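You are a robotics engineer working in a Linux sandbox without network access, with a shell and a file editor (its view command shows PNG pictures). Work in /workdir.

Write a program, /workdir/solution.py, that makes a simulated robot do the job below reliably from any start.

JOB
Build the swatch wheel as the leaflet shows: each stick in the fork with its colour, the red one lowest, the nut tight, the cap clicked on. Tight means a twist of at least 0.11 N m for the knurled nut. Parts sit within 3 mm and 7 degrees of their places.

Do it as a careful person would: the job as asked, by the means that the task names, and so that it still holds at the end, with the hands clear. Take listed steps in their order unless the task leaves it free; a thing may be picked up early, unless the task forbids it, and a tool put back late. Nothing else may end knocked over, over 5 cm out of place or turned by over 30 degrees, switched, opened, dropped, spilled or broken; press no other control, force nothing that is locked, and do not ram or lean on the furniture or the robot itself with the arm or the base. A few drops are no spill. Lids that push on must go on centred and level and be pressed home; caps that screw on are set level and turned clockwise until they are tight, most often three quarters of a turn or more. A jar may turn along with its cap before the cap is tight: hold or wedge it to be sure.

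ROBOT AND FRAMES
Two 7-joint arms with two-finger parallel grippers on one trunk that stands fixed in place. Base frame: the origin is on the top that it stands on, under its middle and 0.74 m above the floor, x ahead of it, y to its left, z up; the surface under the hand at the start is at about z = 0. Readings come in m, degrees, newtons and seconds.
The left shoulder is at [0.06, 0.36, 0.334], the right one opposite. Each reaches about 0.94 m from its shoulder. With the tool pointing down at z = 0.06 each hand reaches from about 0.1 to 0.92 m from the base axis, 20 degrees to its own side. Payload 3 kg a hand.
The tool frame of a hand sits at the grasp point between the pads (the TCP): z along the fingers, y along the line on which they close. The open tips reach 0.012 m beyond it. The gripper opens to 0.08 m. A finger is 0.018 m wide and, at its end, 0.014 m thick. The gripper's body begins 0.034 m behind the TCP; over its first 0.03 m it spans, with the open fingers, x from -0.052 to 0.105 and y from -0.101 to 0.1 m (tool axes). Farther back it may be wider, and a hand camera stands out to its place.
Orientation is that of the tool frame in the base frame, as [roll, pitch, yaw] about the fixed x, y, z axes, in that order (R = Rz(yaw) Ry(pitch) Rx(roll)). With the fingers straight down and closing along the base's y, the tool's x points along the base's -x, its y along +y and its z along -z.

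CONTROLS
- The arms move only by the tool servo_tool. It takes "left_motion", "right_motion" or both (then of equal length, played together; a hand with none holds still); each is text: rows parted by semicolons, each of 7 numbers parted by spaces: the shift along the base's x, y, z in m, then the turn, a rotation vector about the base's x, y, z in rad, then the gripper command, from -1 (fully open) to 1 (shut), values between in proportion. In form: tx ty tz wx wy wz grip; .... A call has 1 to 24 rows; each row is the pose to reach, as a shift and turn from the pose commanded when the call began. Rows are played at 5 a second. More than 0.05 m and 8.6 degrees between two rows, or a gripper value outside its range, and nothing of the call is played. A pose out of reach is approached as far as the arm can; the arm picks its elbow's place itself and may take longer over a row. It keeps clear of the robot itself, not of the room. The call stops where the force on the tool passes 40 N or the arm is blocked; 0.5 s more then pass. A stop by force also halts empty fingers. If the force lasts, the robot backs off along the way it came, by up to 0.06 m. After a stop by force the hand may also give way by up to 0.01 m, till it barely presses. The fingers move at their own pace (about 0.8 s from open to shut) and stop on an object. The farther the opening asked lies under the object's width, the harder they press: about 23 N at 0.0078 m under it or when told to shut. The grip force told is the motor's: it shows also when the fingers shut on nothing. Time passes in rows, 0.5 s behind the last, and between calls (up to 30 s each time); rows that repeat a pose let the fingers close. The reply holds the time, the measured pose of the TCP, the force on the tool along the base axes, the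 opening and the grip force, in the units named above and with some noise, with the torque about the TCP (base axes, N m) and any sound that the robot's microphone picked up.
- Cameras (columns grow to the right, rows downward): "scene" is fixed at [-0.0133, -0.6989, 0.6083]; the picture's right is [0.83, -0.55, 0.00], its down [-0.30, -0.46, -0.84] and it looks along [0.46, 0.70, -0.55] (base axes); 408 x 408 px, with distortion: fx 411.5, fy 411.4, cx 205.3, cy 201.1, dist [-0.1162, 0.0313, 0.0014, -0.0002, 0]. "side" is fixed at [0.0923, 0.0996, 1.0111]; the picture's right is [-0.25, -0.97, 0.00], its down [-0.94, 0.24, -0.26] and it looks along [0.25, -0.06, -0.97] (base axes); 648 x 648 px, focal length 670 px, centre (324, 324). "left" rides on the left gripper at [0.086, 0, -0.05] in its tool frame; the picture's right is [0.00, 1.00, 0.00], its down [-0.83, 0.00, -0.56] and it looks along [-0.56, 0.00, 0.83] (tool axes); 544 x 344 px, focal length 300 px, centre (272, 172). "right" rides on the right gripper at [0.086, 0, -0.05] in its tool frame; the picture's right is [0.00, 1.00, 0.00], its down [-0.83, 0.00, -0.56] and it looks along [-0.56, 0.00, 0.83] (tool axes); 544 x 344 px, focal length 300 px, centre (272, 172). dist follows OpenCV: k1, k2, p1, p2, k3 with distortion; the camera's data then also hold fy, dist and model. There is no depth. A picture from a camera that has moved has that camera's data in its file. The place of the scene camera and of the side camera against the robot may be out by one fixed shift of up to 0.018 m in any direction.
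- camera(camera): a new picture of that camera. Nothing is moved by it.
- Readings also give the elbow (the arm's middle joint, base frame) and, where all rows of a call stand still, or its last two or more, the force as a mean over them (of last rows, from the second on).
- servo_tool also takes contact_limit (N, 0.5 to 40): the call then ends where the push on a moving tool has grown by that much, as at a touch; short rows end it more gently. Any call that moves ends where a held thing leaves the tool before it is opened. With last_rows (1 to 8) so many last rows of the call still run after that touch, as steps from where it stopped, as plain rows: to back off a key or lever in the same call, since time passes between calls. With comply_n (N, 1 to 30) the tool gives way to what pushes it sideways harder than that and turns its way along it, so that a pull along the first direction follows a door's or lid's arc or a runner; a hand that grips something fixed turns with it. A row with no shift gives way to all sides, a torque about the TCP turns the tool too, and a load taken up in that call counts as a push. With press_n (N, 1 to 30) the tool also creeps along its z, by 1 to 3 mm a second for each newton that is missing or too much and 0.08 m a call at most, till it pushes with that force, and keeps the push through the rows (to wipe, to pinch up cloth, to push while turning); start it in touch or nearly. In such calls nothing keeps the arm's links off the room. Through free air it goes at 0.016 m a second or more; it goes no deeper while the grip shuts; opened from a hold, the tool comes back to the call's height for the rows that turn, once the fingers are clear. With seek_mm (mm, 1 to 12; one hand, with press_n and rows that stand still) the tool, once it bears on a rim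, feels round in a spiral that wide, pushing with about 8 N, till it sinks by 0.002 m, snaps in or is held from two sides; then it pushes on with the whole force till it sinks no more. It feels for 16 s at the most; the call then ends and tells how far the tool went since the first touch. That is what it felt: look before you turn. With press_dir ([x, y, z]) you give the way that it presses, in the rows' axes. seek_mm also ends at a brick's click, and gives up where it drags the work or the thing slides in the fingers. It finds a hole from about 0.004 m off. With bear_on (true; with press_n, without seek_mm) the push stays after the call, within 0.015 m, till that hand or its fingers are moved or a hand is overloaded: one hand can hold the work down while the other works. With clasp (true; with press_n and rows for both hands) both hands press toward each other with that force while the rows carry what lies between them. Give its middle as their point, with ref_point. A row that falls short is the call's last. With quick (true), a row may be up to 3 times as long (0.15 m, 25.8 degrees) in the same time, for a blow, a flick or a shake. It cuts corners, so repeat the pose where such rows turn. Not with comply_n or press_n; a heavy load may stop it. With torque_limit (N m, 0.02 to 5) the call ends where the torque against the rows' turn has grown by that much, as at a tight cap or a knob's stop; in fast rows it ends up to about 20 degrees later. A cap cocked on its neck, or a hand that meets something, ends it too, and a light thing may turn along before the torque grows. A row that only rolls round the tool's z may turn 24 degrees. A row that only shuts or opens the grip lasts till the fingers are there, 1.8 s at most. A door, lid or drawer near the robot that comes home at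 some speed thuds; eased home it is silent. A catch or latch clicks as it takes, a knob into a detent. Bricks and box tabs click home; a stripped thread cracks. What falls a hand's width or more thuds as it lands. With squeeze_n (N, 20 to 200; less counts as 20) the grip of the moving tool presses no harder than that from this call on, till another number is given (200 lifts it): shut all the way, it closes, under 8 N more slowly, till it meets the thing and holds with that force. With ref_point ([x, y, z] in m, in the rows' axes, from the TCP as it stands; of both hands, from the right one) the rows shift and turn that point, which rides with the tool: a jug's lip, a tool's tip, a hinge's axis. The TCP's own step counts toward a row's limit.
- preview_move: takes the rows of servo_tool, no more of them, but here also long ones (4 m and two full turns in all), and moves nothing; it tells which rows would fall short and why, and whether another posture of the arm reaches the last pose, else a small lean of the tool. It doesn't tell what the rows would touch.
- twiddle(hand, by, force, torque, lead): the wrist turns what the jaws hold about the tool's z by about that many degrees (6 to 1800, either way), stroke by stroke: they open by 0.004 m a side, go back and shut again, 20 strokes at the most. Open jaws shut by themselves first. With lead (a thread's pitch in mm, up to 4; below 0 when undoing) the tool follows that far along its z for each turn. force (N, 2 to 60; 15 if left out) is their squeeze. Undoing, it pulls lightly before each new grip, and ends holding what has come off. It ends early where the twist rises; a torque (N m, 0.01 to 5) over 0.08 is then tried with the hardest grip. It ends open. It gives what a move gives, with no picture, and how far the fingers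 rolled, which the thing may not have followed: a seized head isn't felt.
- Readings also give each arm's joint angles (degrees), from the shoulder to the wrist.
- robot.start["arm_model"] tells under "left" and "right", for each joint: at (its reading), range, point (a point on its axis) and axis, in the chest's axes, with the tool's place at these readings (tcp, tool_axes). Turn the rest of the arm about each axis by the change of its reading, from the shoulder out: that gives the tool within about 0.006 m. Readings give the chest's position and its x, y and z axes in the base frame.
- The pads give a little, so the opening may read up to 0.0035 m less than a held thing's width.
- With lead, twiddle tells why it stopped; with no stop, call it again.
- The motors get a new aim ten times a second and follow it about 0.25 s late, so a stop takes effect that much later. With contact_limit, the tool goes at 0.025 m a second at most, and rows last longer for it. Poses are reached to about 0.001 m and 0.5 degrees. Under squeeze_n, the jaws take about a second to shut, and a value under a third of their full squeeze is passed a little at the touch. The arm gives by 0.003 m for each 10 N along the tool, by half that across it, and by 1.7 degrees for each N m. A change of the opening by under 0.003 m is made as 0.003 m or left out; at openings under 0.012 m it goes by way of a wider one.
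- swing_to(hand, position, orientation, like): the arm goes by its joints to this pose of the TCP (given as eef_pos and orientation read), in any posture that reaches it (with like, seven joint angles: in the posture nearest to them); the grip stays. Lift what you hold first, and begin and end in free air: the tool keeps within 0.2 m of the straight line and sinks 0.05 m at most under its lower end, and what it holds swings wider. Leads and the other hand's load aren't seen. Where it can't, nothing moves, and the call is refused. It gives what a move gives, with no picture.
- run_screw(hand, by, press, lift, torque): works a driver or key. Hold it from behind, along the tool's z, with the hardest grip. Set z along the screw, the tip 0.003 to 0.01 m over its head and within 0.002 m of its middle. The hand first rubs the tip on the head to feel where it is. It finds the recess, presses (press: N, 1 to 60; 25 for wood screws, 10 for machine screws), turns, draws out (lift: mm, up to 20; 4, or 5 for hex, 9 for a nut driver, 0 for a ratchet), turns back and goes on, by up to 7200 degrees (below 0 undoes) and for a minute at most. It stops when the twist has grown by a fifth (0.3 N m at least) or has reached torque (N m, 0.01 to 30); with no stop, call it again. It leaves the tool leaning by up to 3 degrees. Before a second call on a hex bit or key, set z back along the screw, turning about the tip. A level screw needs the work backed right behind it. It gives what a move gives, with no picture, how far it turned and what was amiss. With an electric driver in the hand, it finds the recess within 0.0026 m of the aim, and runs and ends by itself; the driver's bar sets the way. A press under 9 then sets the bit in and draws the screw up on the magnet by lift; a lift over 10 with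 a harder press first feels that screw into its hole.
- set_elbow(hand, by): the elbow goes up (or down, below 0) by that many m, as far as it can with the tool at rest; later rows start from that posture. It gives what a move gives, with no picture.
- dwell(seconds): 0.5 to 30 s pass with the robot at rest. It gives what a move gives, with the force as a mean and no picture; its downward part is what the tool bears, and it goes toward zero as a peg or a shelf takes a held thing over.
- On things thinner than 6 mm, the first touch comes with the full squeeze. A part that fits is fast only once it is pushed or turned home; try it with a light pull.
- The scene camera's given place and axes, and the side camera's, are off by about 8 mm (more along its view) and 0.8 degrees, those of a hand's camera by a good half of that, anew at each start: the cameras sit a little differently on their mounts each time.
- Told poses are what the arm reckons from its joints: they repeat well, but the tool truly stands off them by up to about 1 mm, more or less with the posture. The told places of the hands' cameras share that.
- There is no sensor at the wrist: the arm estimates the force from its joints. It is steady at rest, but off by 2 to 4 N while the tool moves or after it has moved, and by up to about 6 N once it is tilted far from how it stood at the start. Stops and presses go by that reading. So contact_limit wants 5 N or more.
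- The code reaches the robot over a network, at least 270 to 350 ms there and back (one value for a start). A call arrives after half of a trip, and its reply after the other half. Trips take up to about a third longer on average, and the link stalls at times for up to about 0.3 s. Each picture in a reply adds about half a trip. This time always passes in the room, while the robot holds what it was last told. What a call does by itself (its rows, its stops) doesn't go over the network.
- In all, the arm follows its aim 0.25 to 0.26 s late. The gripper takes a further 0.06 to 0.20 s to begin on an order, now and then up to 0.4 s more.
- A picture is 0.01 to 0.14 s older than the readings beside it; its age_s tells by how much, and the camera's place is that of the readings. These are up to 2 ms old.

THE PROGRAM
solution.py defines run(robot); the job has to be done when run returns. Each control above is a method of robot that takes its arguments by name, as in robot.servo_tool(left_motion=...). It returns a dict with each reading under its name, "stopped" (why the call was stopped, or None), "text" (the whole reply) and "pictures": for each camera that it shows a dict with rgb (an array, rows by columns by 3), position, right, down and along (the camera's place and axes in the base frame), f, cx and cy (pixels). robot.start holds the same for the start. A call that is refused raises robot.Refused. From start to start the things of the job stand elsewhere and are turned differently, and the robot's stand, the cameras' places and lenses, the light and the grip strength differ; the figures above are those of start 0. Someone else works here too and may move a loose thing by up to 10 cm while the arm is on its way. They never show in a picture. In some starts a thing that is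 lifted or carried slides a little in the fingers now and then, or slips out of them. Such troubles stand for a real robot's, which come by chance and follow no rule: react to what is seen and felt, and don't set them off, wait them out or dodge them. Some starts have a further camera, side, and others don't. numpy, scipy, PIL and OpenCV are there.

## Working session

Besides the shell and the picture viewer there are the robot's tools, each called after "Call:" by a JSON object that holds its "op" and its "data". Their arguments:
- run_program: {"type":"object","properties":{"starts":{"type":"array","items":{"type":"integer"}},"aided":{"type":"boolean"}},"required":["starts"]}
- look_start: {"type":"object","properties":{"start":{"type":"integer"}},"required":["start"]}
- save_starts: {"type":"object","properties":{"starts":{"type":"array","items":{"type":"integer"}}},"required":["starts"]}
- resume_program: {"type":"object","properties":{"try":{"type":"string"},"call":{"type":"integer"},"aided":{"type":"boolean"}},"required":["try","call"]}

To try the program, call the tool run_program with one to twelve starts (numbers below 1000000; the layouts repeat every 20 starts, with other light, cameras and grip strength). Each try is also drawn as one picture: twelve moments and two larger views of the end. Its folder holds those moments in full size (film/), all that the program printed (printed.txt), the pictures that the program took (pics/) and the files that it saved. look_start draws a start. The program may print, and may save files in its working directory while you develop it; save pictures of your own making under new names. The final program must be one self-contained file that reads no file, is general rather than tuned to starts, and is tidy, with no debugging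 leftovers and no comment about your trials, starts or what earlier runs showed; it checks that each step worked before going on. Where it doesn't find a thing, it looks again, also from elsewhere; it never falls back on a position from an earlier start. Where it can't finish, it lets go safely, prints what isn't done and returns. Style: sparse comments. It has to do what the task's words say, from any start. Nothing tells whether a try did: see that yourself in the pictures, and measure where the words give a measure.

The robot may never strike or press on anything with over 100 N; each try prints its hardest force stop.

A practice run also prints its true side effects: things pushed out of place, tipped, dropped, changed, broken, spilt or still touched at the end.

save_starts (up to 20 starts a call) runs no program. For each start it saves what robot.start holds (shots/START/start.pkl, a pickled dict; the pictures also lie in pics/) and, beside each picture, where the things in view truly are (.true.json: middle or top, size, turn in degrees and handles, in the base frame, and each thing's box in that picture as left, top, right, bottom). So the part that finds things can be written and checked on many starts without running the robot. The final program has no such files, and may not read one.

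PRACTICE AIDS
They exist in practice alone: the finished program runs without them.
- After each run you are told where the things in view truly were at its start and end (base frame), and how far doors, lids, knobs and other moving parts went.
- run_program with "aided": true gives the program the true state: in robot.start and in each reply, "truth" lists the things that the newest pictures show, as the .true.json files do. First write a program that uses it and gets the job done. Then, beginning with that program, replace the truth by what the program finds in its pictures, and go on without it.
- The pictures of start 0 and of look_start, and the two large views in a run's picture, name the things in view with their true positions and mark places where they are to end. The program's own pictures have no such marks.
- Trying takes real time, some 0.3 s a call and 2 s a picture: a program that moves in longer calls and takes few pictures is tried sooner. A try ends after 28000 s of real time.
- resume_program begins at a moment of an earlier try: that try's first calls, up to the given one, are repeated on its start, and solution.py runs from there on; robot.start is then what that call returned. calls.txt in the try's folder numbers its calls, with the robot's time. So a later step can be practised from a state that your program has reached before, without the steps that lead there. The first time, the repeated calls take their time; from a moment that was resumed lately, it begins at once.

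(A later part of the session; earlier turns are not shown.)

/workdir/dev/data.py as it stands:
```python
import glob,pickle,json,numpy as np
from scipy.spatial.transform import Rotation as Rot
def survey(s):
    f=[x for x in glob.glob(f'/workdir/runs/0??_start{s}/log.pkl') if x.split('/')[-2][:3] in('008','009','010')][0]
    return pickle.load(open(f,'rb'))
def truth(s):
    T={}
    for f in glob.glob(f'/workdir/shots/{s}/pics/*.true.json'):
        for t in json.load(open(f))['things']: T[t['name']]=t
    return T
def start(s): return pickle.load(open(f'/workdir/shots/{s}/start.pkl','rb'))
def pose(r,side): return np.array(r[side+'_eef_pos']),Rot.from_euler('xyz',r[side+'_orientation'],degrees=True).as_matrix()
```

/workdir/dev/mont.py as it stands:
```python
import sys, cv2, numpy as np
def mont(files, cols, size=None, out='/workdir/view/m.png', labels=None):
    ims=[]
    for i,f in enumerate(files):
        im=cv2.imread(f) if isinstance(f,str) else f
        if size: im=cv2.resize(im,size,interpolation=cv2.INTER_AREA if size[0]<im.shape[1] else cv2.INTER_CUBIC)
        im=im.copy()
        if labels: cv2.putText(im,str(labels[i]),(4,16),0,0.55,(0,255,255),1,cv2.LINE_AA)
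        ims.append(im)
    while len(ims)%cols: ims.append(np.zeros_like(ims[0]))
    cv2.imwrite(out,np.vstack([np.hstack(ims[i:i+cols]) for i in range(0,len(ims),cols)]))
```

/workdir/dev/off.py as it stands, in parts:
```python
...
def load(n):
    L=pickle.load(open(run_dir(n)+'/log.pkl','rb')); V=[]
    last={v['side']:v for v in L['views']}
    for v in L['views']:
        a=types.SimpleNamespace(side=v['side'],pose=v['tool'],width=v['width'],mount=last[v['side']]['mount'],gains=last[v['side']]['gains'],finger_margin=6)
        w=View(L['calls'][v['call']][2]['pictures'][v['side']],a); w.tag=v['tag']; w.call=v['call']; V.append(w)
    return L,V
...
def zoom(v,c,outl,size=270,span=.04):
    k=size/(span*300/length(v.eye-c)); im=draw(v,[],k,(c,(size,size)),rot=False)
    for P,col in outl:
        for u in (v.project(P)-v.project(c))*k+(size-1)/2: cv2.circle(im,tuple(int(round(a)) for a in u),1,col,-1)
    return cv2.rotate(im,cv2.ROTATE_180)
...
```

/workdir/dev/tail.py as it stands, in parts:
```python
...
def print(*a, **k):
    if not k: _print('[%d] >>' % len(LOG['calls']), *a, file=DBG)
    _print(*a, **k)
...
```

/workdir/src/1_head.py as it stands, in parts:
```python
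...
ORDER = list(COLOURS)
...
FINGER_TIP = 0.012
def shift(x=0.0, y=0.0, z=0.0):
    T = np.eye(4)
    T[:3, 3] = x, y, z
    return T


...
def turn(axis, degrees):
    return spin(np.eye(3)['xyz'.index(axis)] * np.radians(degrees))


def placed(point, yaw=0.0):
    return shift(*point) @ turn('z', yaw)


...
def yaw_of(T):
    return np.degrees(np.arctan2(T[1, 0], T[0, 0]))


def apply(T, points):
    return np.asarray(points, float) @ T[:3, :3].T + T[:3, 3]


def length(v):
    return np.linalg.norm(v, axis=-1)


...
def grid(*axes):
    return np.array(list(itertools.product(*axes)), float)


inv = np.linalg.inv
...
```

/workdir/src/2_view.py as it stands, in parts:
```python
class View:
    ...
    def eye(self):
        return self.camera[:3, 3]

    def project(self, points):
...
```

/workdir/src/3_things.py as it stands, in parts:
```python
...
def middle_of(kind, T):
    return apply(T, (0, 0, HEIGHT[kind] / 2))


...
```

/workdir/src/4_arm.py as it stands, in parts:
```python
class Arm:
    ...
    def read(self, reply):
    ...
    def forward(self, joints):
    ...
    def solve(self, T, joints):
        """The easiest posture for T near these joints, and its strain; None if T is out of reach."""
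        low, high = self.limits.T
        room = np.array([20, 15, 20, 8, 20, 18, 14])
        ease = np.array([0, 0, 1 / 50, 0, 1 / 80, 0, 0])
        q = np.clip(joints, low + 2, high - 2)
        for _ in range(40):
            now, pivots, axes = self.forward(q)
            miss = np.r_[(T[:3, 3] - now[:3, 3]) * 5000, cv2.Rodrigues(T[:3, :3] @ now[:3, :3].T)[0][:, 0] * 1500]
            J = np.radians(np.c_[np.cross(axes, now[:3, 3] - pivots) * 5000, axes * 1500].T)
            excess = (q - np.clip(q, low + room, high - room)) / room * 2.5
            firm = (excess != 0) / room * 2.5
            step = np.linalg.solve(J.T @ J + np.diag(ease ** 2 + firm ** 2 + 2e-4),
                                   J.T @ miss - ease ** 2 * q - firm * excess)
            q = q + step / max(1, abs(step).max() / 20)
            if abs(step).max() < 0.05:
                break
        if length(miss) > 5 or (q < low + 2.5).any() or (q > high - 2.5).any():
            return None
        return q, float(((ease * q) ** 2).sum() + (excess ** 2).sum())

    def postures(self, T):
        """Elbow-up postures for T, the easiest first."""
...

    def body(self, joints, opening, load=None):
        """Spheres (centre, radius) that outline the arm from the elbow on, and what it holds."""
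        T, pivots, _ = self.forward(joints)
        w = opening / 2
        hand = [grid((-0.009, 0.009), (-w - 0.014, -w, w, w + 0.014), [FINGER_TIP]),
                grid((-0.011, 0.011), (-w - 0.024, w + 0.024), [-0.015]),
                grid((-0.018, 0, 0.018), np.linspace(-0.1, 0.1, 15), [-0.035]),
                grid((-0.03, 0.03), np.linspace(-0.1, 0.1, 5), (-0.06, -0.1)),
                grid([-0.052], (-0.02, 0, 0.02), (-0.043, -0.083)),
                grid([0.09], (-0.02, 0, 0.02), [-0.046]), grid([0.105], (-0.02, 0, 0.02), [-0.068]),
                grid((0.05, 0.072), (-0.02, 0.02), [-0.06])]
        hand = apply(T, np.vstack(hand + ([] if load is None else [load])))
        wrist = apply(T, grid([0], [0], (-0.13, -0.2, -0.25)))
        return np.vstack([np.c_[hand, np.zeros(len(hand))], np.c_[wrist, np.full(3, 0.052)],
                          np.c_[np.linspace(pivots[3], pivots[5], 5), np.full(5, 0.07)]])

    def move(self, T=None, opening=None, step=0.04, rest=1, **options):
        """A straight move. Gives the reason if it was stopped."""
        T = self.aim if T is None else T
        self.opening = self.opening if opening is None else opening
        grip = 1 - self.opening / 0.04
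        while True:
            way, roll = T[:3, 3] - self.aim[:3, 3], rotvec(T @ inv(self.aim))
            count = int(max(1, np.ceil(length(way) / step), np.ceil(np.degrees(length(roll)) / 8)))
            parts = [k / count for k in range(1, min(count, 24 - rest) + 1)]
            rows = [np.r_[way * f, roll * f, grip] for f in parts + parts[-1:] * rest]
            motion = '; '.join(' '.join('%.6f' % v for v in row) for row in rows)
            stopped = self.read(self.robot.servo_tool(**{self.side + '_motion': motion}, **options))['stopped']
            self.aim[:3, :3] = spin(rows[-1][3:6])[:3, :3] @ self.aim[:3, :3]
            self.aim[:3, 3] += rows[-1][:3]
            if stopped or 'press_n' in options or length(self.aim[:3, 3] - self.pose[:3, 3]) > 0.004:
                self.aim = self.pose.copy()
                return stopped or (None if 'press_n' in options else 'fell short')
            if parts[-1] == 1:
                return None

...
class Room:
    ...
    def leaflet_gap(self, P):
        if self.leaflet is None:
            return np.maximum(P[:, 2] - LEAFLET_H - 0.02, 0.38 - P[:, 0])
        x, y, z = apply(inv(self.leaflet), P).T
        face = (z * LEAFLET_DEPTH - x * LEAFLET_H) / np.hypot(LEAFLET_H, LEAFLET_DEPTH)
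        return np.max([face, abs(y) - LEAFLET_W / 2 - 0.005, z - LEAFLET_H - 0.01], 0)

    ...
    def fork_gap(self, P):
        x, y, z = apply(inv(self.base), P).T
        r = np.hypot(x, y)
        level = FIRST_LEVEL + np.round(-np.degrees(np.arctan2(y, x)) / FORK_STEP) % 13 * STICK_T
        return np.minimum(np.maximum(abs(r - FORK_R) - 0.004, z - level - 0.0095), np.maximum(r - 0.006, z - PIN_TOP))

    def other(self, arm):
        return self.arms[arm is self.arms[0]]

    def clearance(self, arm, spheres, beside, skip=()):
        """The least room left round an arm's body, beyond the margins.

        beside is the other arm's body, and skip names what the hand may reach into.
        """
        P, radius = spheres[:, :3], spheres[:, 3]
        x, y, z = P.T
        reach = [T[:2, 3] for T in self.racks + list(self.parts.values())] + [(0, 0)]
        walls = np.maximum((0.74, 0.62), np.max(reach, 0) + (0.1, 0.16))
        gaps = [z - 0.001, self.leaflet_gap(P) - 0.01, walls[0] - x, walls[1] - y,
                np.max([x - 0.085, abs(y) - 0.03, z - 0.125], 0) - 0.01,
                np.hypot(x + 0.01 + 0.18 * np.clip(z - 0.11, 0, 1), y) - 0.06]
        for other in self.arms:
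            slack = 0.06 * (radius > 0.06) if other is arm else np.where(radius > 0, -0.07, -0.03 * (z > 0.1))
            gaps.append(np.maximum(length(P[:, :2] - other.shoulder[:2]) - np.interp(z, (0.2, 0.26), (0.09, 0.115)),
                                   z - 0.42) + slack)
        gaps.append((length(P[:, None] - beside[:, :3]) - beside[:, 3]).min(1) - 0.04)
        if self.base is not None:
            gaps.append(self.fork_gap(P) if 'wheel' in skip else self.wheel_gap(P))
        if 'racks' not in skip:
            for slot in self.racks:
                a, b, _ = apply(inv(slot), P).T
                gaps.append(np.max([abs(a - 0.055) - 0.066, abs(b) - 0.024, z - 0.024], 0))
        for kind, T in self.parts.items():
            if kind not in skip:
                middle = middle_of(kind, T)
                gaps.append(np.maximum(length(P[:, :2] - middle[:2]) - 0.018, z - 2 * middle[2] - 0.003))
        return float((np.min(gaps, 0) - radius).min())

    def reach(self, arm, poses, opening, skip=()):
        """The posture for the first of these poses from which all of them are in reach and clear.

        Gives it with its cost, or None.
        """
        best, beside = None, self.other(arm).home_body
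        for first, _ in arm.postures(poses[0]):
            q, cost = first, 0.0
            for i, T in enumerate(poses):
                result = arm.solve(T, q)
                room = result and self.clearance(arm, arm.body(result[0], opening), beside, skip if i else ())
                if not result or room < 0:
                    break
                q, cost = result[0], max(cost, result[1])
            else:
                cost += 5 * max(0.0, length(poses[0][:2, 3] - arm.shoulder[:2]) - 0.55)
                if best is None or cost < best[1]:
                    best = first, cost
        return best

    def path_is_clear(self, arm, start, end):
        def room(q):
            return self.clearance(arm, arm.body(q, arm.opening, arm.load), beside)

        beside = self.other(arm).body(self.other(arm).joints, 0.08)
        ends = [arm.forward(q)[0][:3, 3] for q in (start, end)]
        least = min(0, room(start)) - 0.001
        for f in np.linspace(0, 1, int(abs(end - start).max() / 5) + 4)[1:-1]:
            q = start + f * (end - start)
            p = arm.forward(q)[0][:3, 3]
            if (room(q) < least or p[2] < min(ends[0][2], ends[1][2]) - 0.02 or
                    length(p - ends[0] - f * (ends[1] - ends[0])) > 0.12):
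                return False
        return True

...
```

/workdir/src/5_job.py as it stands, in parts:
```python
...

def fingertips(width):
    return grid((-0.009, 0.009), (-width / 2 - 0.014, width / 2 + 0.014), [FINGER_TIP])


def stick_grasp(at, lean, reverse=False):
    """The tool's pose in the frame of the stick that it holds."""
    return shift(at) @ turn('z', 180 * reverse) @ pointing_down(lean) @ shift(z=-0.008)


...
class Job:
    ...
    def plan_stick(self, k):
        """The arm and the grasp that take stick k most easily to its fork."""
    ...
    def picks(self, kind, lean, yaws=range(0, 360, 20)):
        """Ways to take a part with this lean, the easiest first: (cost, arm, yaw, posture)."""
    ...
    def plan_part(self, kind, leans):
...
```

```bash
cd /workdir; python3 - <<'E'
p='src/4_arm.py'; s=open(p).read()
a=s.index("        for other in self.arms:\n            slack"); b=s.index("        gaps.append((length(P[:, None] - beside")
s=s[:a]+'''        for other in self.arms:
            stand = np.interp(z, (0.02, 0.045, 0.2, 0.26), (0.09, 0.118, 0.118, 0.13))
            if other is arm:
                stand -= 0.075 * (radius > 0.06) + 0.012 * (radius > 0)
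            elif skip is None:
                stand += np.interp(z + radius, (0.08, 0.14), (0, 0.055))
            gaps.append(np.maximum(length(P[:, :2] - other.shoulder[:2]) - stand, z - 0.42))
'''+s[b:]
s=s.replace("def clearance(self, arm, spheres, beside, skip=()):","def clearance(self, arm, spheres, beside, skip=None):")
s=s.replace("""        beside is the other arm's body, and skip names what the hand may reach into.
""","""        beside is the other arm's body. skip names what the hand may reach into; a swing has none.
""")
s=s.replace("""        if self.base is not None:
            gaps.append(self.fork_gap(P)""","""        skip = skip or ()
        if self.base is not None:
            gaps.append(self.fork_gap(P)""")
s=s.replace("beside, skip if i else ())","beside, skip if i else None)")
open(p,'w').write(s)
E
cat > dev/t4.py <<'E'
from off import *
W=pickle.load(open('/workdir/dev/world.pkl','rb'))
def make(s):
    rb=types.SimpleNamespace(start=start(s)); job=Job(rb); room=job.room; T=truth(s)
    room.base=placed((*W[s]['base'][:2,3],0),180); room.leaflet=W[s]['leaf']
    job.sticks={n.split()[0]:placed((*t['centre'][:2],.017),t['yaw'])@shift(-.0555) for n,t in T.items() if 'stick' in n}
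    room.racks=list(job.sticks.values())
    room.parts={n.split()[1]:shift(*t['centre'][:2]) for n,t in T.items() if 'stick' not in n}
    return job
if __name__=='__main__':
  for s in map(int,sys.argv[1:]) if sys.argv[1:] else range(20):
    t0=time.time(); job=make(s); room=job.room; out=[]
    for k,c in enumerate(ORDER):
        room.stack=k; p=job.plan_stick(k)
        if not p: out.append(c[:3]+':NONE'); continue
        G=p[1]; lean=np.degrees(np.arcsin(-G[0,2])); at=(G@shift(z=.008))[0,3]
        out.append('%s%s%s'%(p[0].side[0],'%.0f'%lean if abs(lean)>1 else '','@%.0f'%(at*1e3) if abs(at-.04)>1e-4 else ''))
    for kind in room.parts:
        room.stack=13*(kind!='collar'); p=job.plan_part(kind,[0] if kind=='nut' else (0,15,30,-15))
        out.append('| %s %s'%(kind,'NONE' if not p else '%s%d q4=%.0f'%(p[0].side[0],p[2],p[3][3])))
    print(s,(room.base[:2,3]*1e3).round(),' '.join(out),'%.1fs'%(time.time()-t0))
E
cd dev; python3 t4.py; python3 -c "
import pickle; W=pickle.load(open('world.pkl','rb')); print(W[0].keys(), W[0].get('cap'))"
```

```text
0 [318.  -2.] r r r20 r r10 r r r10 r l l20 l l | collar l0 q4=147 | washer NONE | nut l0 q4=61 3.8s
1 [ 371. -101.] l l l r r10 l l r10 l l l l l | collar l0 q4=132 | washer r0 q4=162 | nut NONE 2.1s
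2 [ 316. -148.] l l10 l gre:NONE r20 l l10 r10 r l10 l gre:NONE r20 | collar l0 q4=163 | washer NONE | nut l0 q4=155 4.4s
3 [364. -49.] r20@30 r yel:NONE r l l30 r r10 r10 r l36 r r10 | collar l0 q4=128 | washer l0 q4=151 | nut r0 q4=170 3.6s
4 [323. -51.] r r30 r r r20 r r30 r10@48 r l20 l10 l l10 | collar l0 q4=131 | washer NONE | nut NONE 3.5s
5 [ 330. -101.] r r36 r10 r r36@48 r r36 r36 l r36 r10 l r30@48 | collar r0 q4=145 | washer r0 q4=142 | nut r0 q4=164 3.3s
6 [ 361. -144.] l r l r r l r r r r l l r@30 | collar r0 q4=129 | washer l0 q4=132 | nut r0 q4=137 1.2s
7 [ 322. -144.] l10@30 l10 r r r10@48 r r20 r10 r r10@48 l10 l r20 | collar l0 q4=163 | washer NONE | nut NONE 4.4s
8 [367. -60.] r r r10 r r r r r l r l20 l r | collar NONE | washer l0 q4=161 | nut NONE 3.7s
9 [ 326. -102.] l l10@48 l r r30 l l10@48 r30 l l20 l l l20 | collar r0 q4=142 | washer r0 q4=121 | nut r0 q4=147 2.3s
10 [366. -56.] r r20 l10 r r20 r l20 r10 r l10@48 l10 l l10 | collar r0 q4=121 | washer l0 q4=154 | nut r0 q4=134 2.3s
11 [365. -52.] l l l r r10 l l r10 l l l l r10 | collar r0 q4=134 | washer r30 q4=134 | nut NONE 3.4s
12 [362.   1.] l l l r l l r l20 l l l l l10 | collar l30 q4=169 | washer l0 q4=129 | nut r0 q4=129 3.2s
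13 [319.  42.] r20@48 l r20 r20 r l30 l l r20 l l30 r10 r | collar r0 q4=161 | washer l30 q4=158 | nut l0 q4=136 4.2s
14 [367. 146.] l10@48 r l20 l10 l l20 l l l20 l l20 l10 r | collar l30 q4=158 | washer l0 q4=129 | nut NONE 5.5s
15 [ 363. -148.] l l r r r10 r l r10 r l l10 l r10@30 | collar l0 q4=136 | washer l-15 q4=136 | nut NONE 3.5s
16 [ 371. -147.] r r20 r r r20 r r20 r10 r r20 l gre:NONE r10 | collar l15 q4=131 | washer r0 q4=161 | nut l0 q4=140 3.9s
17 [372.  38.] r10@30 r l10 r10 r l20 r r10 r10 l l10@48 r10 r | collar l0 q4=140 | washer l30 q4=168 | nut NONE 4.4s
18 [ 371. -149.] l r l r r l r r r r l l r | collar r0 q4=143 | washer r15 q4=103 | nut r0 q4=152 1.9s
19 [279. -98.] l l10 r r r10 r r20 r l l l10 l r20 | collar NONE | washer l0 q4=166 | nut NONE 4.3s
dict_keys(['base', 'leaf', 'cap']) [[-3.53655242e-05  2.53986252e-01  9.67207828e-01  1.63843906e-01]
 [ 1.05210006e-05  9.67207829e-01 -2.53986252e-01 -1.20720912e-01]
 [-9.99999999e-01  1.19363721e-06 -3.68780014e-05  8.46621640e-03]
 [ 0.00000000e+00  0.00000000e+00  0.00000000e+00  1.00000000e+00]]
```

```bash
cd /workdir/dev; cat > t19.py <<'E'
from t4 import *
for s in range(20):
    job=make(s); room=job.room; room.parts['cap']=W[s]['cap']
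    for kind in room.parts:
        room.stack=0; m=middle_of(kind,room.parts[kind])
        if kind!='cap' and any(p[0]<2 for p in job.picks(kind,0)): continue
        if kind=='cap':
            ps=yaw_of(room.parts['cap']@turn('y',-90)); r=[]
            for lean in (0,22,40,-22):
                r.append('%d:'%lean+','.join('%s%s%.1f'%(p[1].side[0],'+' if p[2]==ps else '-',p[0]) for p in job.picks(kind,lean,[ps,ps+180])))
            r=' '.join(r)
        else: r=' '.join('%d:%s'%(lean,(lambda P:'%d(%s%.1f)'%(len(P),P[0][1].side[0],P[0][0]) if P else '-')(job.picks(kind,lean))) for lean in (0,15,30,38,44,-15,-24))
        print(s,kind,(m[:2]*1e3).round(),'base %.0f post %.0f wheel %.0f leaf %.0f'%(min(length(m[:2]-a.shoulder[:2]) for a in job.arms)*1e3,length(m[:2])*1e3,length(m[:2]-room.base[:2,3])*1e3,room.leaflet_gap(m[None])[0]*1e3),r)
E
python3 t19.py
```

```text
0 washer [139. 234.] base 149 post 272 wheel 296 leaf 328 0:- 15:- 30:- 38:- 44:- -15:- -24:-
0 cap [ 174. -123.] base 263 post 213 wheel 189 leaf 310 0: 22:l+0.1,r+0.9 40:l+0.2,r+0.6 -22:r-3.2
1 nut [ 222. -423.] base 174 post 478 wheel 355 leaf 339 0:- 15:- 30:2(r2.8) 38:5(r0.1) 44:5(r0.0) -15:- -24:2(r7.0)
1 cap [ 410. -491.] base 374 post 640 wheel 392 leaf 195 0:r-0.0,r+0.2 22:r-0.0,r+3.1 40:r-0.0 -22:r+0.0,r-3.1
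2 washer [ 194. -154.] base 246 post 248 wheel 122 leaf 223 0:- 15:2(l0.1) 30:- 38:- 44:- -15:1(r9.4) -24:-
2 cap [ 239. -522.] base 242 post 574 wheel 382 leaf 197 0: 22:r-0.2 40:r-0.1 -22:r+0.4
3 cap [ 256. -229.] base 236 post 343 wheel 210 leaf 222 0: 22:l+0.6,r+1.2 40:r+0.4 -22:
4 washer [114. -25.] base 339 post 117 wheel 211 leaf 343 0:- 15:- 30:- 38:- 44:- -15:- -24:-
4 cap [ 557. -309.] base 499 post 637 wheel 348 leaf 68 0: 22: 40:r+0.3 -22:r-0.2
5 cap [ 516. -408.] base 458 post 657 wheel 358 leaf 87 0:r-0.0,r+0.0 22:r+0.0,r-1.7 40: -22:r-0.0,r+1.7
6 cap [ 140. -118.] base 255 post 183 wheel 222 leaf 369 0:l+0.0,r-7.2 22: 40: -22:
7 washer [112. -38.] base 326 post 118 wheel 235 leaf 332 0:- 15:- 30:- 38:- 44:- -15:- -24:-
7 nut [ 137. -214.] base 165 post 254 wheel 197 leaf 273 0:- 15:- 30:- 38:8(r0.6) 44:4(r0.0) -15:- -24:-
7 cap [ 473. -377.] base 414 post 605 wheel 278 leaf 127 0:r+0.0,r-0.0 22:r+5.9 40: -22:r-4.5
8 collar [171. 263.] base 147 post 314 wheel 378 leaf 268 0:- 15:- 30:- 38:- 44:- -15:- -24:-
8 nut [ 120. -241.] base 134 post 269 wheel 307 leaf 451 0:- 15:- 30:- 38:- 44:- -15:- -24:-
8 cap [ 333. -277.] base 286 post 433 wheel 219 leaf 281 0:l+0.7,l-0.7,r-6.9 22:r-0.0,l-0.9 40: -22:r+0.0,l+0.8
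9 cap [ 605. -125.] base 593 post 617 wheel 279 leaf -63 0: 22: 40: -22:
10 cap [189. -75.] base 313 post 204 wheel 178 leaf 347 0:l+0.0,r-0.6,l-1.5,r+6.8 22:r-0.0,l-1.9 40: -22:r+0.0,l+1.9,r-4.1
11 washer [108.  91.] base 273 post 141 wheel 294 leaf 422 0:- 15:1(l6.8) 30:3(r0.4) 38:4(r0.2) 44:4(r0.2) -15:1(l9.0) -24:4(r0.3)
11 nut [ 121. -155.] base 214 post 197 wheel 264 leaf 396 0:- 15:6(l0.2) 30:5(r0.2) 38:6(r0.1) 44:6(r0.1) -15:4(l0.2) -24:5(r1.0)
11 cap [ 480. -231.] base 439 post 533 wheel 213 leaf 73 0: 22: 40: -22:
12 collar [211. 271.] base 175 post 343 wheel 310 leaf 309 0:- 15:- 30:2(l3.3) 38:12(l0.1) 44:11(l0.0) -15:- -24:-
12 cap [654.  65.] base 664 post 658 wheel 299 leaf -65 0: 22: 40: -22:
13 washer [157. 181.] base 204 post 240 wheel 213 leaf 307 0:- 15:2(l7.2) 30:9(l0.2) 38:4(l0.0) 44:4(l0.0) -15:- -24:9(r0.3)
13 cap [618. -49.] base 639 post 620 wheel 313 leaf -62 0: 22: 40: -22:
14 collar [177. 190.] base 206 post 260 wheel 195 leaf 355 0:- 15:3(l7.0) 30:13(l0.1) 38:11(l0.0) 44:12(l0.0) -15:- -24:8(r0.4)
14 nut [ 156. -162.] base 220 post 225 wheel 373 leaf 330 0:- 15:9(l0.2) 30:10(r0.0) 38:9(r0.0) 44:10(r0.0) -15:5(l0.2) -24:11(l0.4)
14 cap [ 379. -271.] base 332 post 466 wheel 417 leaf 229 0:r-0.0,l+0.8,l-1.3,r+6.7 22:r-0.1,l-0.8 40:r-0.1,l-1.2 -22:l+0.9,r+1.7,r-2.9
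15 washer [567. 156.] base 547 post 588 wheel 366 leaf 54 0:- 15:- 30:- 38:- 44:3(l0.7) -15:5(l0.1) -24:5(l0.3)
15 nut [ 177. -177.] base 217 post 250 wheel 188 leaf 282 0:- 15:9(l0.1) 30:14(r0.0) 38:13(r0.0) 44:8(r0.0) -15:4(l0.2) -24:10(l0.3)
15 cap [ 200. -396.] base 145 post 443 wheel 297 leaf 263 0: 22: 40: -22:
16 collar [ 197. -184.] base 223 post 270 wheel 178 leaf 320 0:- 15:11(l0.2) 30:13(r0.0) 38:10(r0.0) 44:5(r0.0) -15:6(l0.1) -24:6(l0.5)
16 cap [ 361. -302.] base 307 post 471 wheel 156 leaf 214 0:l-0.9,l+1.7,r+2.0,r-6.8 22:r+0.2,l+0.9 40: -22:
17 washer [231. 345.] base 172 post 415 wheel 338 leaf 284 0:- 15:- 30:1(l3.3) 38:- 44:- -15:- -24:-
17 nut [  84. -189.] base 173 post 207 wheel 367 leaf 449 0:- 15:- 30:1(r3.1) 38:2(r0.8) 44:2(r0.1) -15:- -24:3(r7.4)
17 cap [427. -77.] base 463 post 434 wheel 128 leaf 137 0: 22: 40: -22:
18 washer [269. 292.] base 220 post 397 wheel 453 leaf 319 0:- 15:9(r0.7) 30:14(l0.0) 38:14(l0.0) 44:14(l0.0) -15:3(r0.7) -24:11(l0.7)
18 cap [ 498. -161.] base 481 post 524 wheel 128 leaf 75 0: 22: 40: -22:
19 collar [118.  43.] base 322 post 126 wheel 214 leaf 353 0:- 15:- 30:- 38:- 44:- -15:- -24:-
19 nut [  35. -198.] base 164 post 201 wheel 264 leaf 435 0:- 15:- 30:- 38:- 44:- -15:- -24:1(r10.1)
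19 cap [575. -39.] base 607 post 577 wheel 302 leaf -52 0: 22: 40: -22:
```

```bash
cd /workdir/dev; python3 - <<'E'
from off import *
L,V=load('023')
ims=[]
for i,v in enumerate(V):
    uv=v.project(np.array([.03,0,.08]))
    if 40<uv[0]<500 and 40<uv[1]<320 and apply(inv(v.camera),np.array([.03,0,.08]))[2]>0: print(i,v.tag,v.eye.round(2),uv.round())
E
python3 -c "
from PIL import Image
im=Image.open('/workdir/shots/4/pics/000_scene.png') if __import__('os').path.exists('/workdir/shots/4/pics/000_scene.png') else None
print(im)"; ls /workdir/shots/4/pics /workdir/shots/7/pics
```

```text
121 view_from:905 [0.22 0.22 0.5 ] [122.  70.]
122 view_from:905 [ 0.22 -0.22  0.5 ] [425.  67.]
129 view_from:905 [0.22 0.22 0.5 ] [122.  69.]
130 view_from:905 [ 0.22 -0.22  0.5 ] [427.  67.]
137 view_from:905 [0.22 0.22 0.5 ] [122.  70.]
138 view_from:905 [ 0.22 -0.22  0.5 ] [427.  68.]
<PIL.PngImagePlugin.PngImageFile image mode=RGB size=408x408 at 0x7FCE2E4696A0>
/workdir/shots/4/pics:
000_left.json
000_left.png
000_left.true.json
000_right.json
000_right.png
000_right.true.json
000_scene.json
000_scene.png
000_scene.true.json
000_side.json
000_side.png
000_side.true.json

/workdir/shots/7/pics:
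000_left.json
000_left.png
000_left.true.json
000_right.json
000_right.png
000_right.true.json
000_scene.json
000_scene.png
000_scene.true.json
000_side.json
000_side.png
000_side.true.json
```

```bash
cd /workdir/dev; python3 - <<'E'
from off import *
L,V=load('023')
box=np.vstack([np.linspace(a,b,30) for a,b in [((.085,-.03,0),(.085,.03,0)),((.085,-.03,.125),(.085,.03,.125)),((.085,-.03,0),(.085,-.03,.125)),((.085,.03,0),(.085,.03,.125)),((.085,-.03,.125),(0,-.03,.125)),((.085,.03,.125),(0,.03,.125))]])
ims=[zoom(V[i],np.array([.03,0,.08]),[(box,(0,0,255))],size=520,span=.3) for i in (121,122)]
im=cv2.imread('/workdir/shots/4/pics/000_scene.png'); ims.append(cv2.resize(im,(520,520)))
im=cv2.imread('/workdir/shots/4/pics/000_side.png'); ims.append(cv2.resize(im[388:648,290:550],(520,520)))
im=cv2.imread('/workdir/shots/7/pics/000_side.png'); ims.append(cv2.resize(im[388:648,290:550],(520,520)))
im=cv2.imread('/workdir/shots/7/pics/000_scene.png'); ims.append(cv2.resize(im,(520,520)))
mont(ims,3,None,'/workdir/view/a.png',['a']*6)
E
```

```text
(no output)
```

View /workdir/view/a.png

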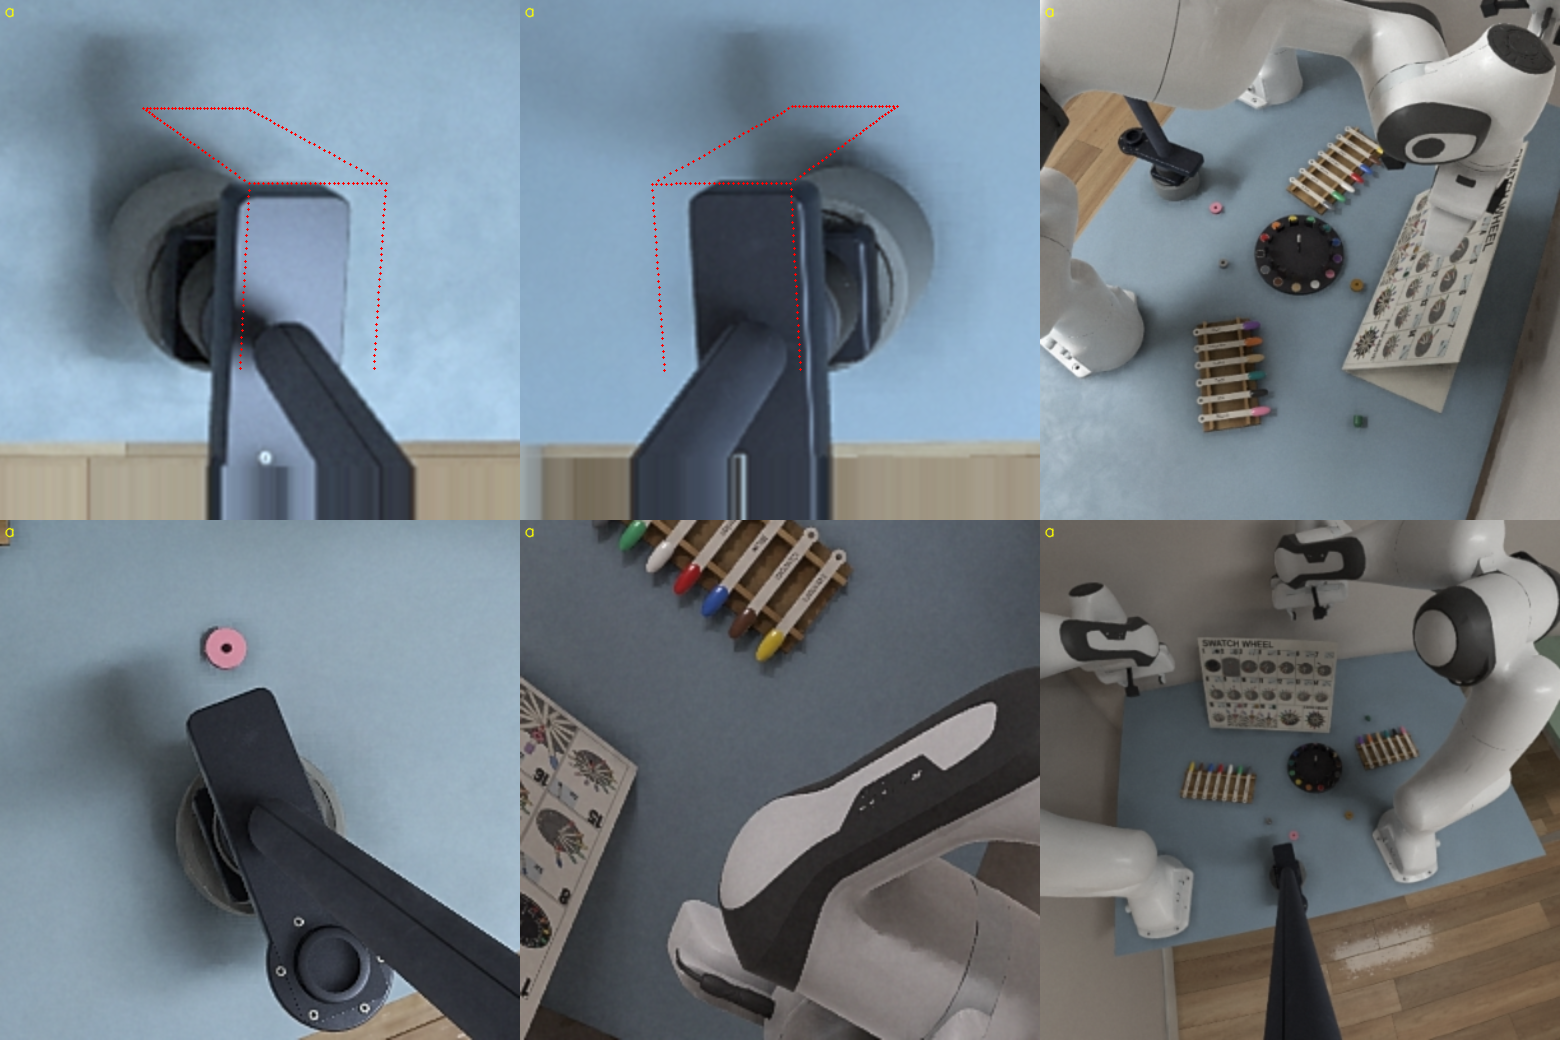

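```bash
cd /workdir; python3 - <<'E'
p='src/4_arm.py'; s=open(p).read()
a=s.index("    def body(self, joints"); b=s.index("    def move(self")
s=s[:a]+'''    def body(self, joints, opening, load=None):
        """Spheres (centre, radius) that outline the arm from the elbow on, and what it holds."""
        T, pivots, _ = self.forward(joints)
        return np.vstack([hand_body(T, opening, load), np.c_[np.linspace(pivots[3], pivots[5], 5), np.full(5, 0.07)]])

'''+s[b:]
s='''PALM = np.vstack([grid((-0.018, 0, 0.018), np.linspace(-0.1, 0.1, 15), [-0.035]),
                  grid((-0.03, 0.03), np.linspace(-0.1, 0.1, 9), (-0.06, -0.08, -0.1)),
                  grid([-0.052], (-0.02, 0, 0.02), (-0.043, -0.063, -0.083)),
                  grid([0.09], (-0.02, 0, 0.02), [-0.046]), grid([0.105], (-0.02, 0, 0.02), [-0.068]),
                  grid((0.05, 0.072), (-0.02, 0.02), [-0.06])])


def fingertips(opening):
    return grid((-0.009, 0.009), np.array([-1, -1, 1, 1]) * (opening / 2 + np.array([0.014, 0, 0, 0.014])), [FINGER_TIP])


def hand_body(T, opening, load=None):
    knuckles = grid((-0.011, 0.011), (-opening / 2 - 0.024, opening / 2 + 0.024), [-0.015])
    points = np.vstack([fingertips(opening), knuckles, PALM] + ([] if load is None else [load]))
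    return np.vstack([np.c_[apply(T, points), np.zeros(len(points))],
                      np.c_[apply(T, grid([0], [0], (-0.13, -0.2, -0.25))), np.full(3, 0.052)]])


'''+s
s=s.replace("room = np.array([20, 15, 20, 8, 20, 18, 14])","room = np.array([20, 15, 20, 10, 20, 18, 14])")
a=s.index("    def clearance("); b=s.index("        gaps.append((length(P[:, None] - beside")
s=s[:a]+'''    def robot_gap(self, arm, spheres, swinging=False):
        """The room round the post in the middle and round the stands of both arms."""
        x, y, z, radius = spheres.T
        gaps = [np.max([x - 0.078, abs(y) - 0.028, abs(z - 0.09) - 0.017], 0) - 0.004,
                np.hypot(x + 0.18 * np.clip(z - 0.11, 0, 1), y) - np.interp(z, (0.08, 0.12), (0.06, 0.045))]
        for other in self.arms:
            stand = np.interp(z, (0.02, 0.045, 0.2, 0.26), (0.09, 0.108, 0.112, 0.13))
            if other is arm:
                stand -= 0.07 * (radius > 0.06) + 0.008 * (radius > 0)
            elif swinging:
                stand += np.interp(z + radius, (0.08, 0.14), (0, 0.055))
            gaps.append(np.maximum(length(spheres[:, :2] - other.shoulder[:2]) - stand, z - 0.42))
        return np.min(gaps, 0)

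    def clearance(self, arm, spheres, beside, skip=None):
        """The least room left round an arm's body, beyond the margins.

        beside is the other arm's body. skip names what the hand may reach into; a swing has none.
        """
        P, radius = spheres[:, :3], spheres[:, 3]
        x, y, z = P.T
        reach = [T[:2, 3] for T in self.racks + list(self.parts.values())] + [(0, 0)]
        walls = np.maximum((0.74, 0.62), np.max(reach, 0) + (0.1, 0.16))
        gaps = [z - 0.001, self.leaflet_gap(P) - 0.01, walls[0] - x, walls[1] - y,
                self.robot_gap(arm, spheres, skip is None)]
'''+s[b:]
a=s.index("        best, beside = None, self.other(arm).home_body"); b=s.index("    def path_is_clear")
s=s[:a]+'''        best, beside = None, self.other(arm).home_body
        skips, hands = [None] + [skip] * len(poses), [hand_body(T, opening) for T in poses]
        if any(self.clearance(arm, hand, beside, s) < 0 for hand, s in list(zip(hands, skips))[::-1]):
            return None
        tight = min((self.robot_gap(arm, hand) - hand[:, 3]).min() for hand in hands)
        extra = 100 * max(0.0, 0.02 - tight) + 5 * max(0.0, length(poses[0][:2, 3] - arm.shoulder[:2]) - 0.55)
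        for first, _ in arm.postures(poses[0]):
            q, cost = first, 0.0
            for T, s in zip(poses, skips):
                result = arm.solve(T, q)
                if not result or self.clearance(arm, arm.body(result[0], opening), beside, s) < 0:
                    break
                q, cost = result[0], max(cost, result[1])
            else:
                if best is None or cost + extra < best[1]:
                    best = first, cost + extra
        return best

'''+s[b:]
open(p,'w').write(s)
p='src/5_job.py'; s=open(p).read()
a=s.index("def fingertips("); b=s.index("def stick_grasp(")
s=s[:a]+s[b:]
open(p,'w').write(s)
E
cd dev; sed -i 's/(0,15,30,38,44,-15,-24)/(0,15,30,40,50,-15,-24)/; s/room.parts\[.cap.\]=W\[s\]\[.cap.\]/pass/' t19.py; time python3 t19.py; sed -n 1,40p t2.py
```

```text
0 washer [139. 234.] base 149 post 272 wheel 296 leaf 328 0:- 15:- 30:- 40:- 50:6(l0.4) -15:- -24:-
1 nut [ 222. -423.] base 174 post 478 wheel 355 leaf 339 0:- 15:- 30:6(l2.4) 40:6(r0.2) 50:8(r0.0) -15:- -24:2(r7.6)
3 nut [ 332. -489.] base 301 post 591 wheel 441 leaf 162 0:18(r2.5) 15:12(r0.0) 30:14(r0.0) 40:13(r0.0) 50:11(r0.0) -15:11(r0.0) -24:14(r0.0)
4 washer [114. -25.] base 339 post 117 wheel 211 leaf 343 0:- 15:- 30:- 40:2(r1.8) 50:8(l1.5) -15:- -24:4(l2.1)
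7 washer [112. -38.] base 326 post 118 wheel 235 leaf 332 0:- 15:- 30:- 40:2(r2.2) 50:10(l1.4) -15:- -24:4(l1.9)
7 nut [ 137. -214.] base 165 post 254 wheel 197 leaf 273 0:- 15:- 30:1(r6.2) 40:9(r1.0) 50:2(r0.0) -15:- -24:-
8 collar [171. 263.] base 147 post 314 wheel 378 leaf 268 0:- 15:- 30:- 40:- 50:6(l0.5) -15:- -24:-
8 nut [ 120. -241.] base 134 post 269 wheel 307 leaf 451 0:- 15:- 30:- 40:- 50:2(r2.0) -15:- -24:-
11 nut [ 121. -155.] base 214 post 197 wheel 264 leaf 396 0:- 15:10(l0.0) 30:9(l0.6) 40:7(r0.1) 50:9(r0.2) -15:7(l0.1) -24:10(l1.1)
12 collar [211. 271.] base 175 post 343 wheel 310 leaf 309 0:- 15:- 30:11(r1.5) 40:12(l0.2) 50:11(l0.0) -15:- -24:2(r0.7)
13 washer [157. 181.] base 204 post 240 wheel 213 leaf 307 0:- 15:2(l8.6) 30:13(r0.4) 40:7(l0.0) 50:6(l0.0) -15:3(r0.1) -24:10(r0.3)
14 collar [177. 190.] base 206 post 260 wheel 195 leaf 355 0:- 15:1(l8.5) 30:14(r0.4) 40:13(l0.0) 50:6(l0.0) -15:3(r0.1) -24:8(r0.4)
14 nut [ 156. -162.] base 220 post 225 wheel 373 leaf 330 0:- 15:12(l0.0) 30:12(r0.0) 40:10(r0.0) 50:11(r0.0) -15:8(l0.0) -24:11(l0.4)
15 washer [567. 156.] base 547 post 588 wheel 366 leaf 54 0:- 15:- 30:- 40:3(l0.6) 50:3(l0.7) -15:5(l0.1) -24:5(l0.3)
15 nut [ 177. -177.] base 217 post 250 wheel 188 leaf 282 0:- 15:12(l0.0) 30:14(r0.1) 40:14(r0.0) 50:4(r0.1) -15:7(l0.1) -24:10(l0.3)
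16 collar [ 197. -184.] base 223 post 270 wheel 178 leaf 320 0:- 15:11(l0.0) 30:14(r0.0) 40:12(r0.0) 50:- -15:6(l0.1) -24:8(l0.0)
17 washer [231. 345.] base 172 post 415 wheel 338 leaf 284 0:- 15:- 30:7(r2.5) 40:- 50:- -15:- -24:-
17 nut [  84. -189.] base 173 post 207 wheel 367 leaf 449 0:- 15:- 30:4(l2.1) 40:4(r1.0) 50:4(r0.2) -15:- -24:3(r8.1)
18 washer [269. 292.] base 220 post 397 wheel 453 leaf 319 0:- 15:10(r0.7) 30:14(l0.1) 40:16(l0.0) 50:14(l0.0) -15:4(r0.7) -24:10(r0.8)
19 collar [118.  43.] base 322 post 126 wheel 214 leaf 353 0:- 15:- 30:2(l1.9) 40:4(l1.7) 50:10(r0.7) -15:1(r1.9) -24:10(r1.4)
19 nut [  35. -198.] base 164 post 201 wheel 264 leaf 435 0:- 15:- 30:- 40:- 50:- -15:- -24:1(r10.8)
from off import *
ims=[]; labs=[]; W={}; lv=[]
for s in range(20):
    V=old_views(survey(s)); T=truth(s); got={}
    bs=[find_base(v) for v in (V[2],V[4])]
    for v,b in zip((V[2],V[4]),bs):   # crude height calibration
        v.arm.mount=inv(v.tool)@shift(z=-b[2,3])@v.camera
    base=find_base(V[4])
    tips=np.array([apply(placed(t['centre'],t['yaw']),(x,0,0))[:2] for n,t in T.items() if 'stick' in n for x in np.arange(-.06,.07,.01)])
    free=lambda p: length(p[:2]-base[:2,3])>0.097 and length(tips-p[:2]).min()>0.022
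    t0=time.time(); bad=[]
    for vi,v in enumerate(V):
        for sh,k,P in find_parts(v,free):
            p=middle_of(k,P)
            tr=[t for n,t in T.items() if k in n]
            if k=='cap' or length(p[:2]-np.array(tr[0]['centre'][:2]))<0.025: got.setdefault(k,[]).append((sh,p[:2],P))
            else:
                bad.append(round(sh,2))
                if sh>0.6: ims.append(draw(v,[],2,(p,(64,64)))); labs.append('%d%s'%(s,k[:2]))
    sc,leaf=find_leaflet(V,base)
    print(s,{k:[int(100*g[0]) for g in v] for k,v in got.items()},'bad',sorted(bad)[-3:],'leaf %.2f'%sc,(leaf[:2,3]-base[:2,3]),round(yaw_of(leaf)),'%.1f'%(time.time()-t0))
    W[s]=dict(base=base,leaf=leaf,cap=max(got['cap'],key=lambda g:g[0])[2] if 'cap' in got else None)
    lv.append(cv2.resize(draw(V[4 if base[1,3]<0.05 else 2],[(apply(leaf,grid([0,-.002],np.arange(-.215,.215,.001),[0])),(0,0,255))]),(272,172)))
pickle.dump(W,open('/workdir/dev/world.pkl','wb'))
mont(lv,5,None,'/workdir/view/b.png')
if ims: mont(ims[:100],20,None,'/workdir/view/a.png',labs)
real	0m42.914s
user	0m42.416s
sys	0m0.196s
```

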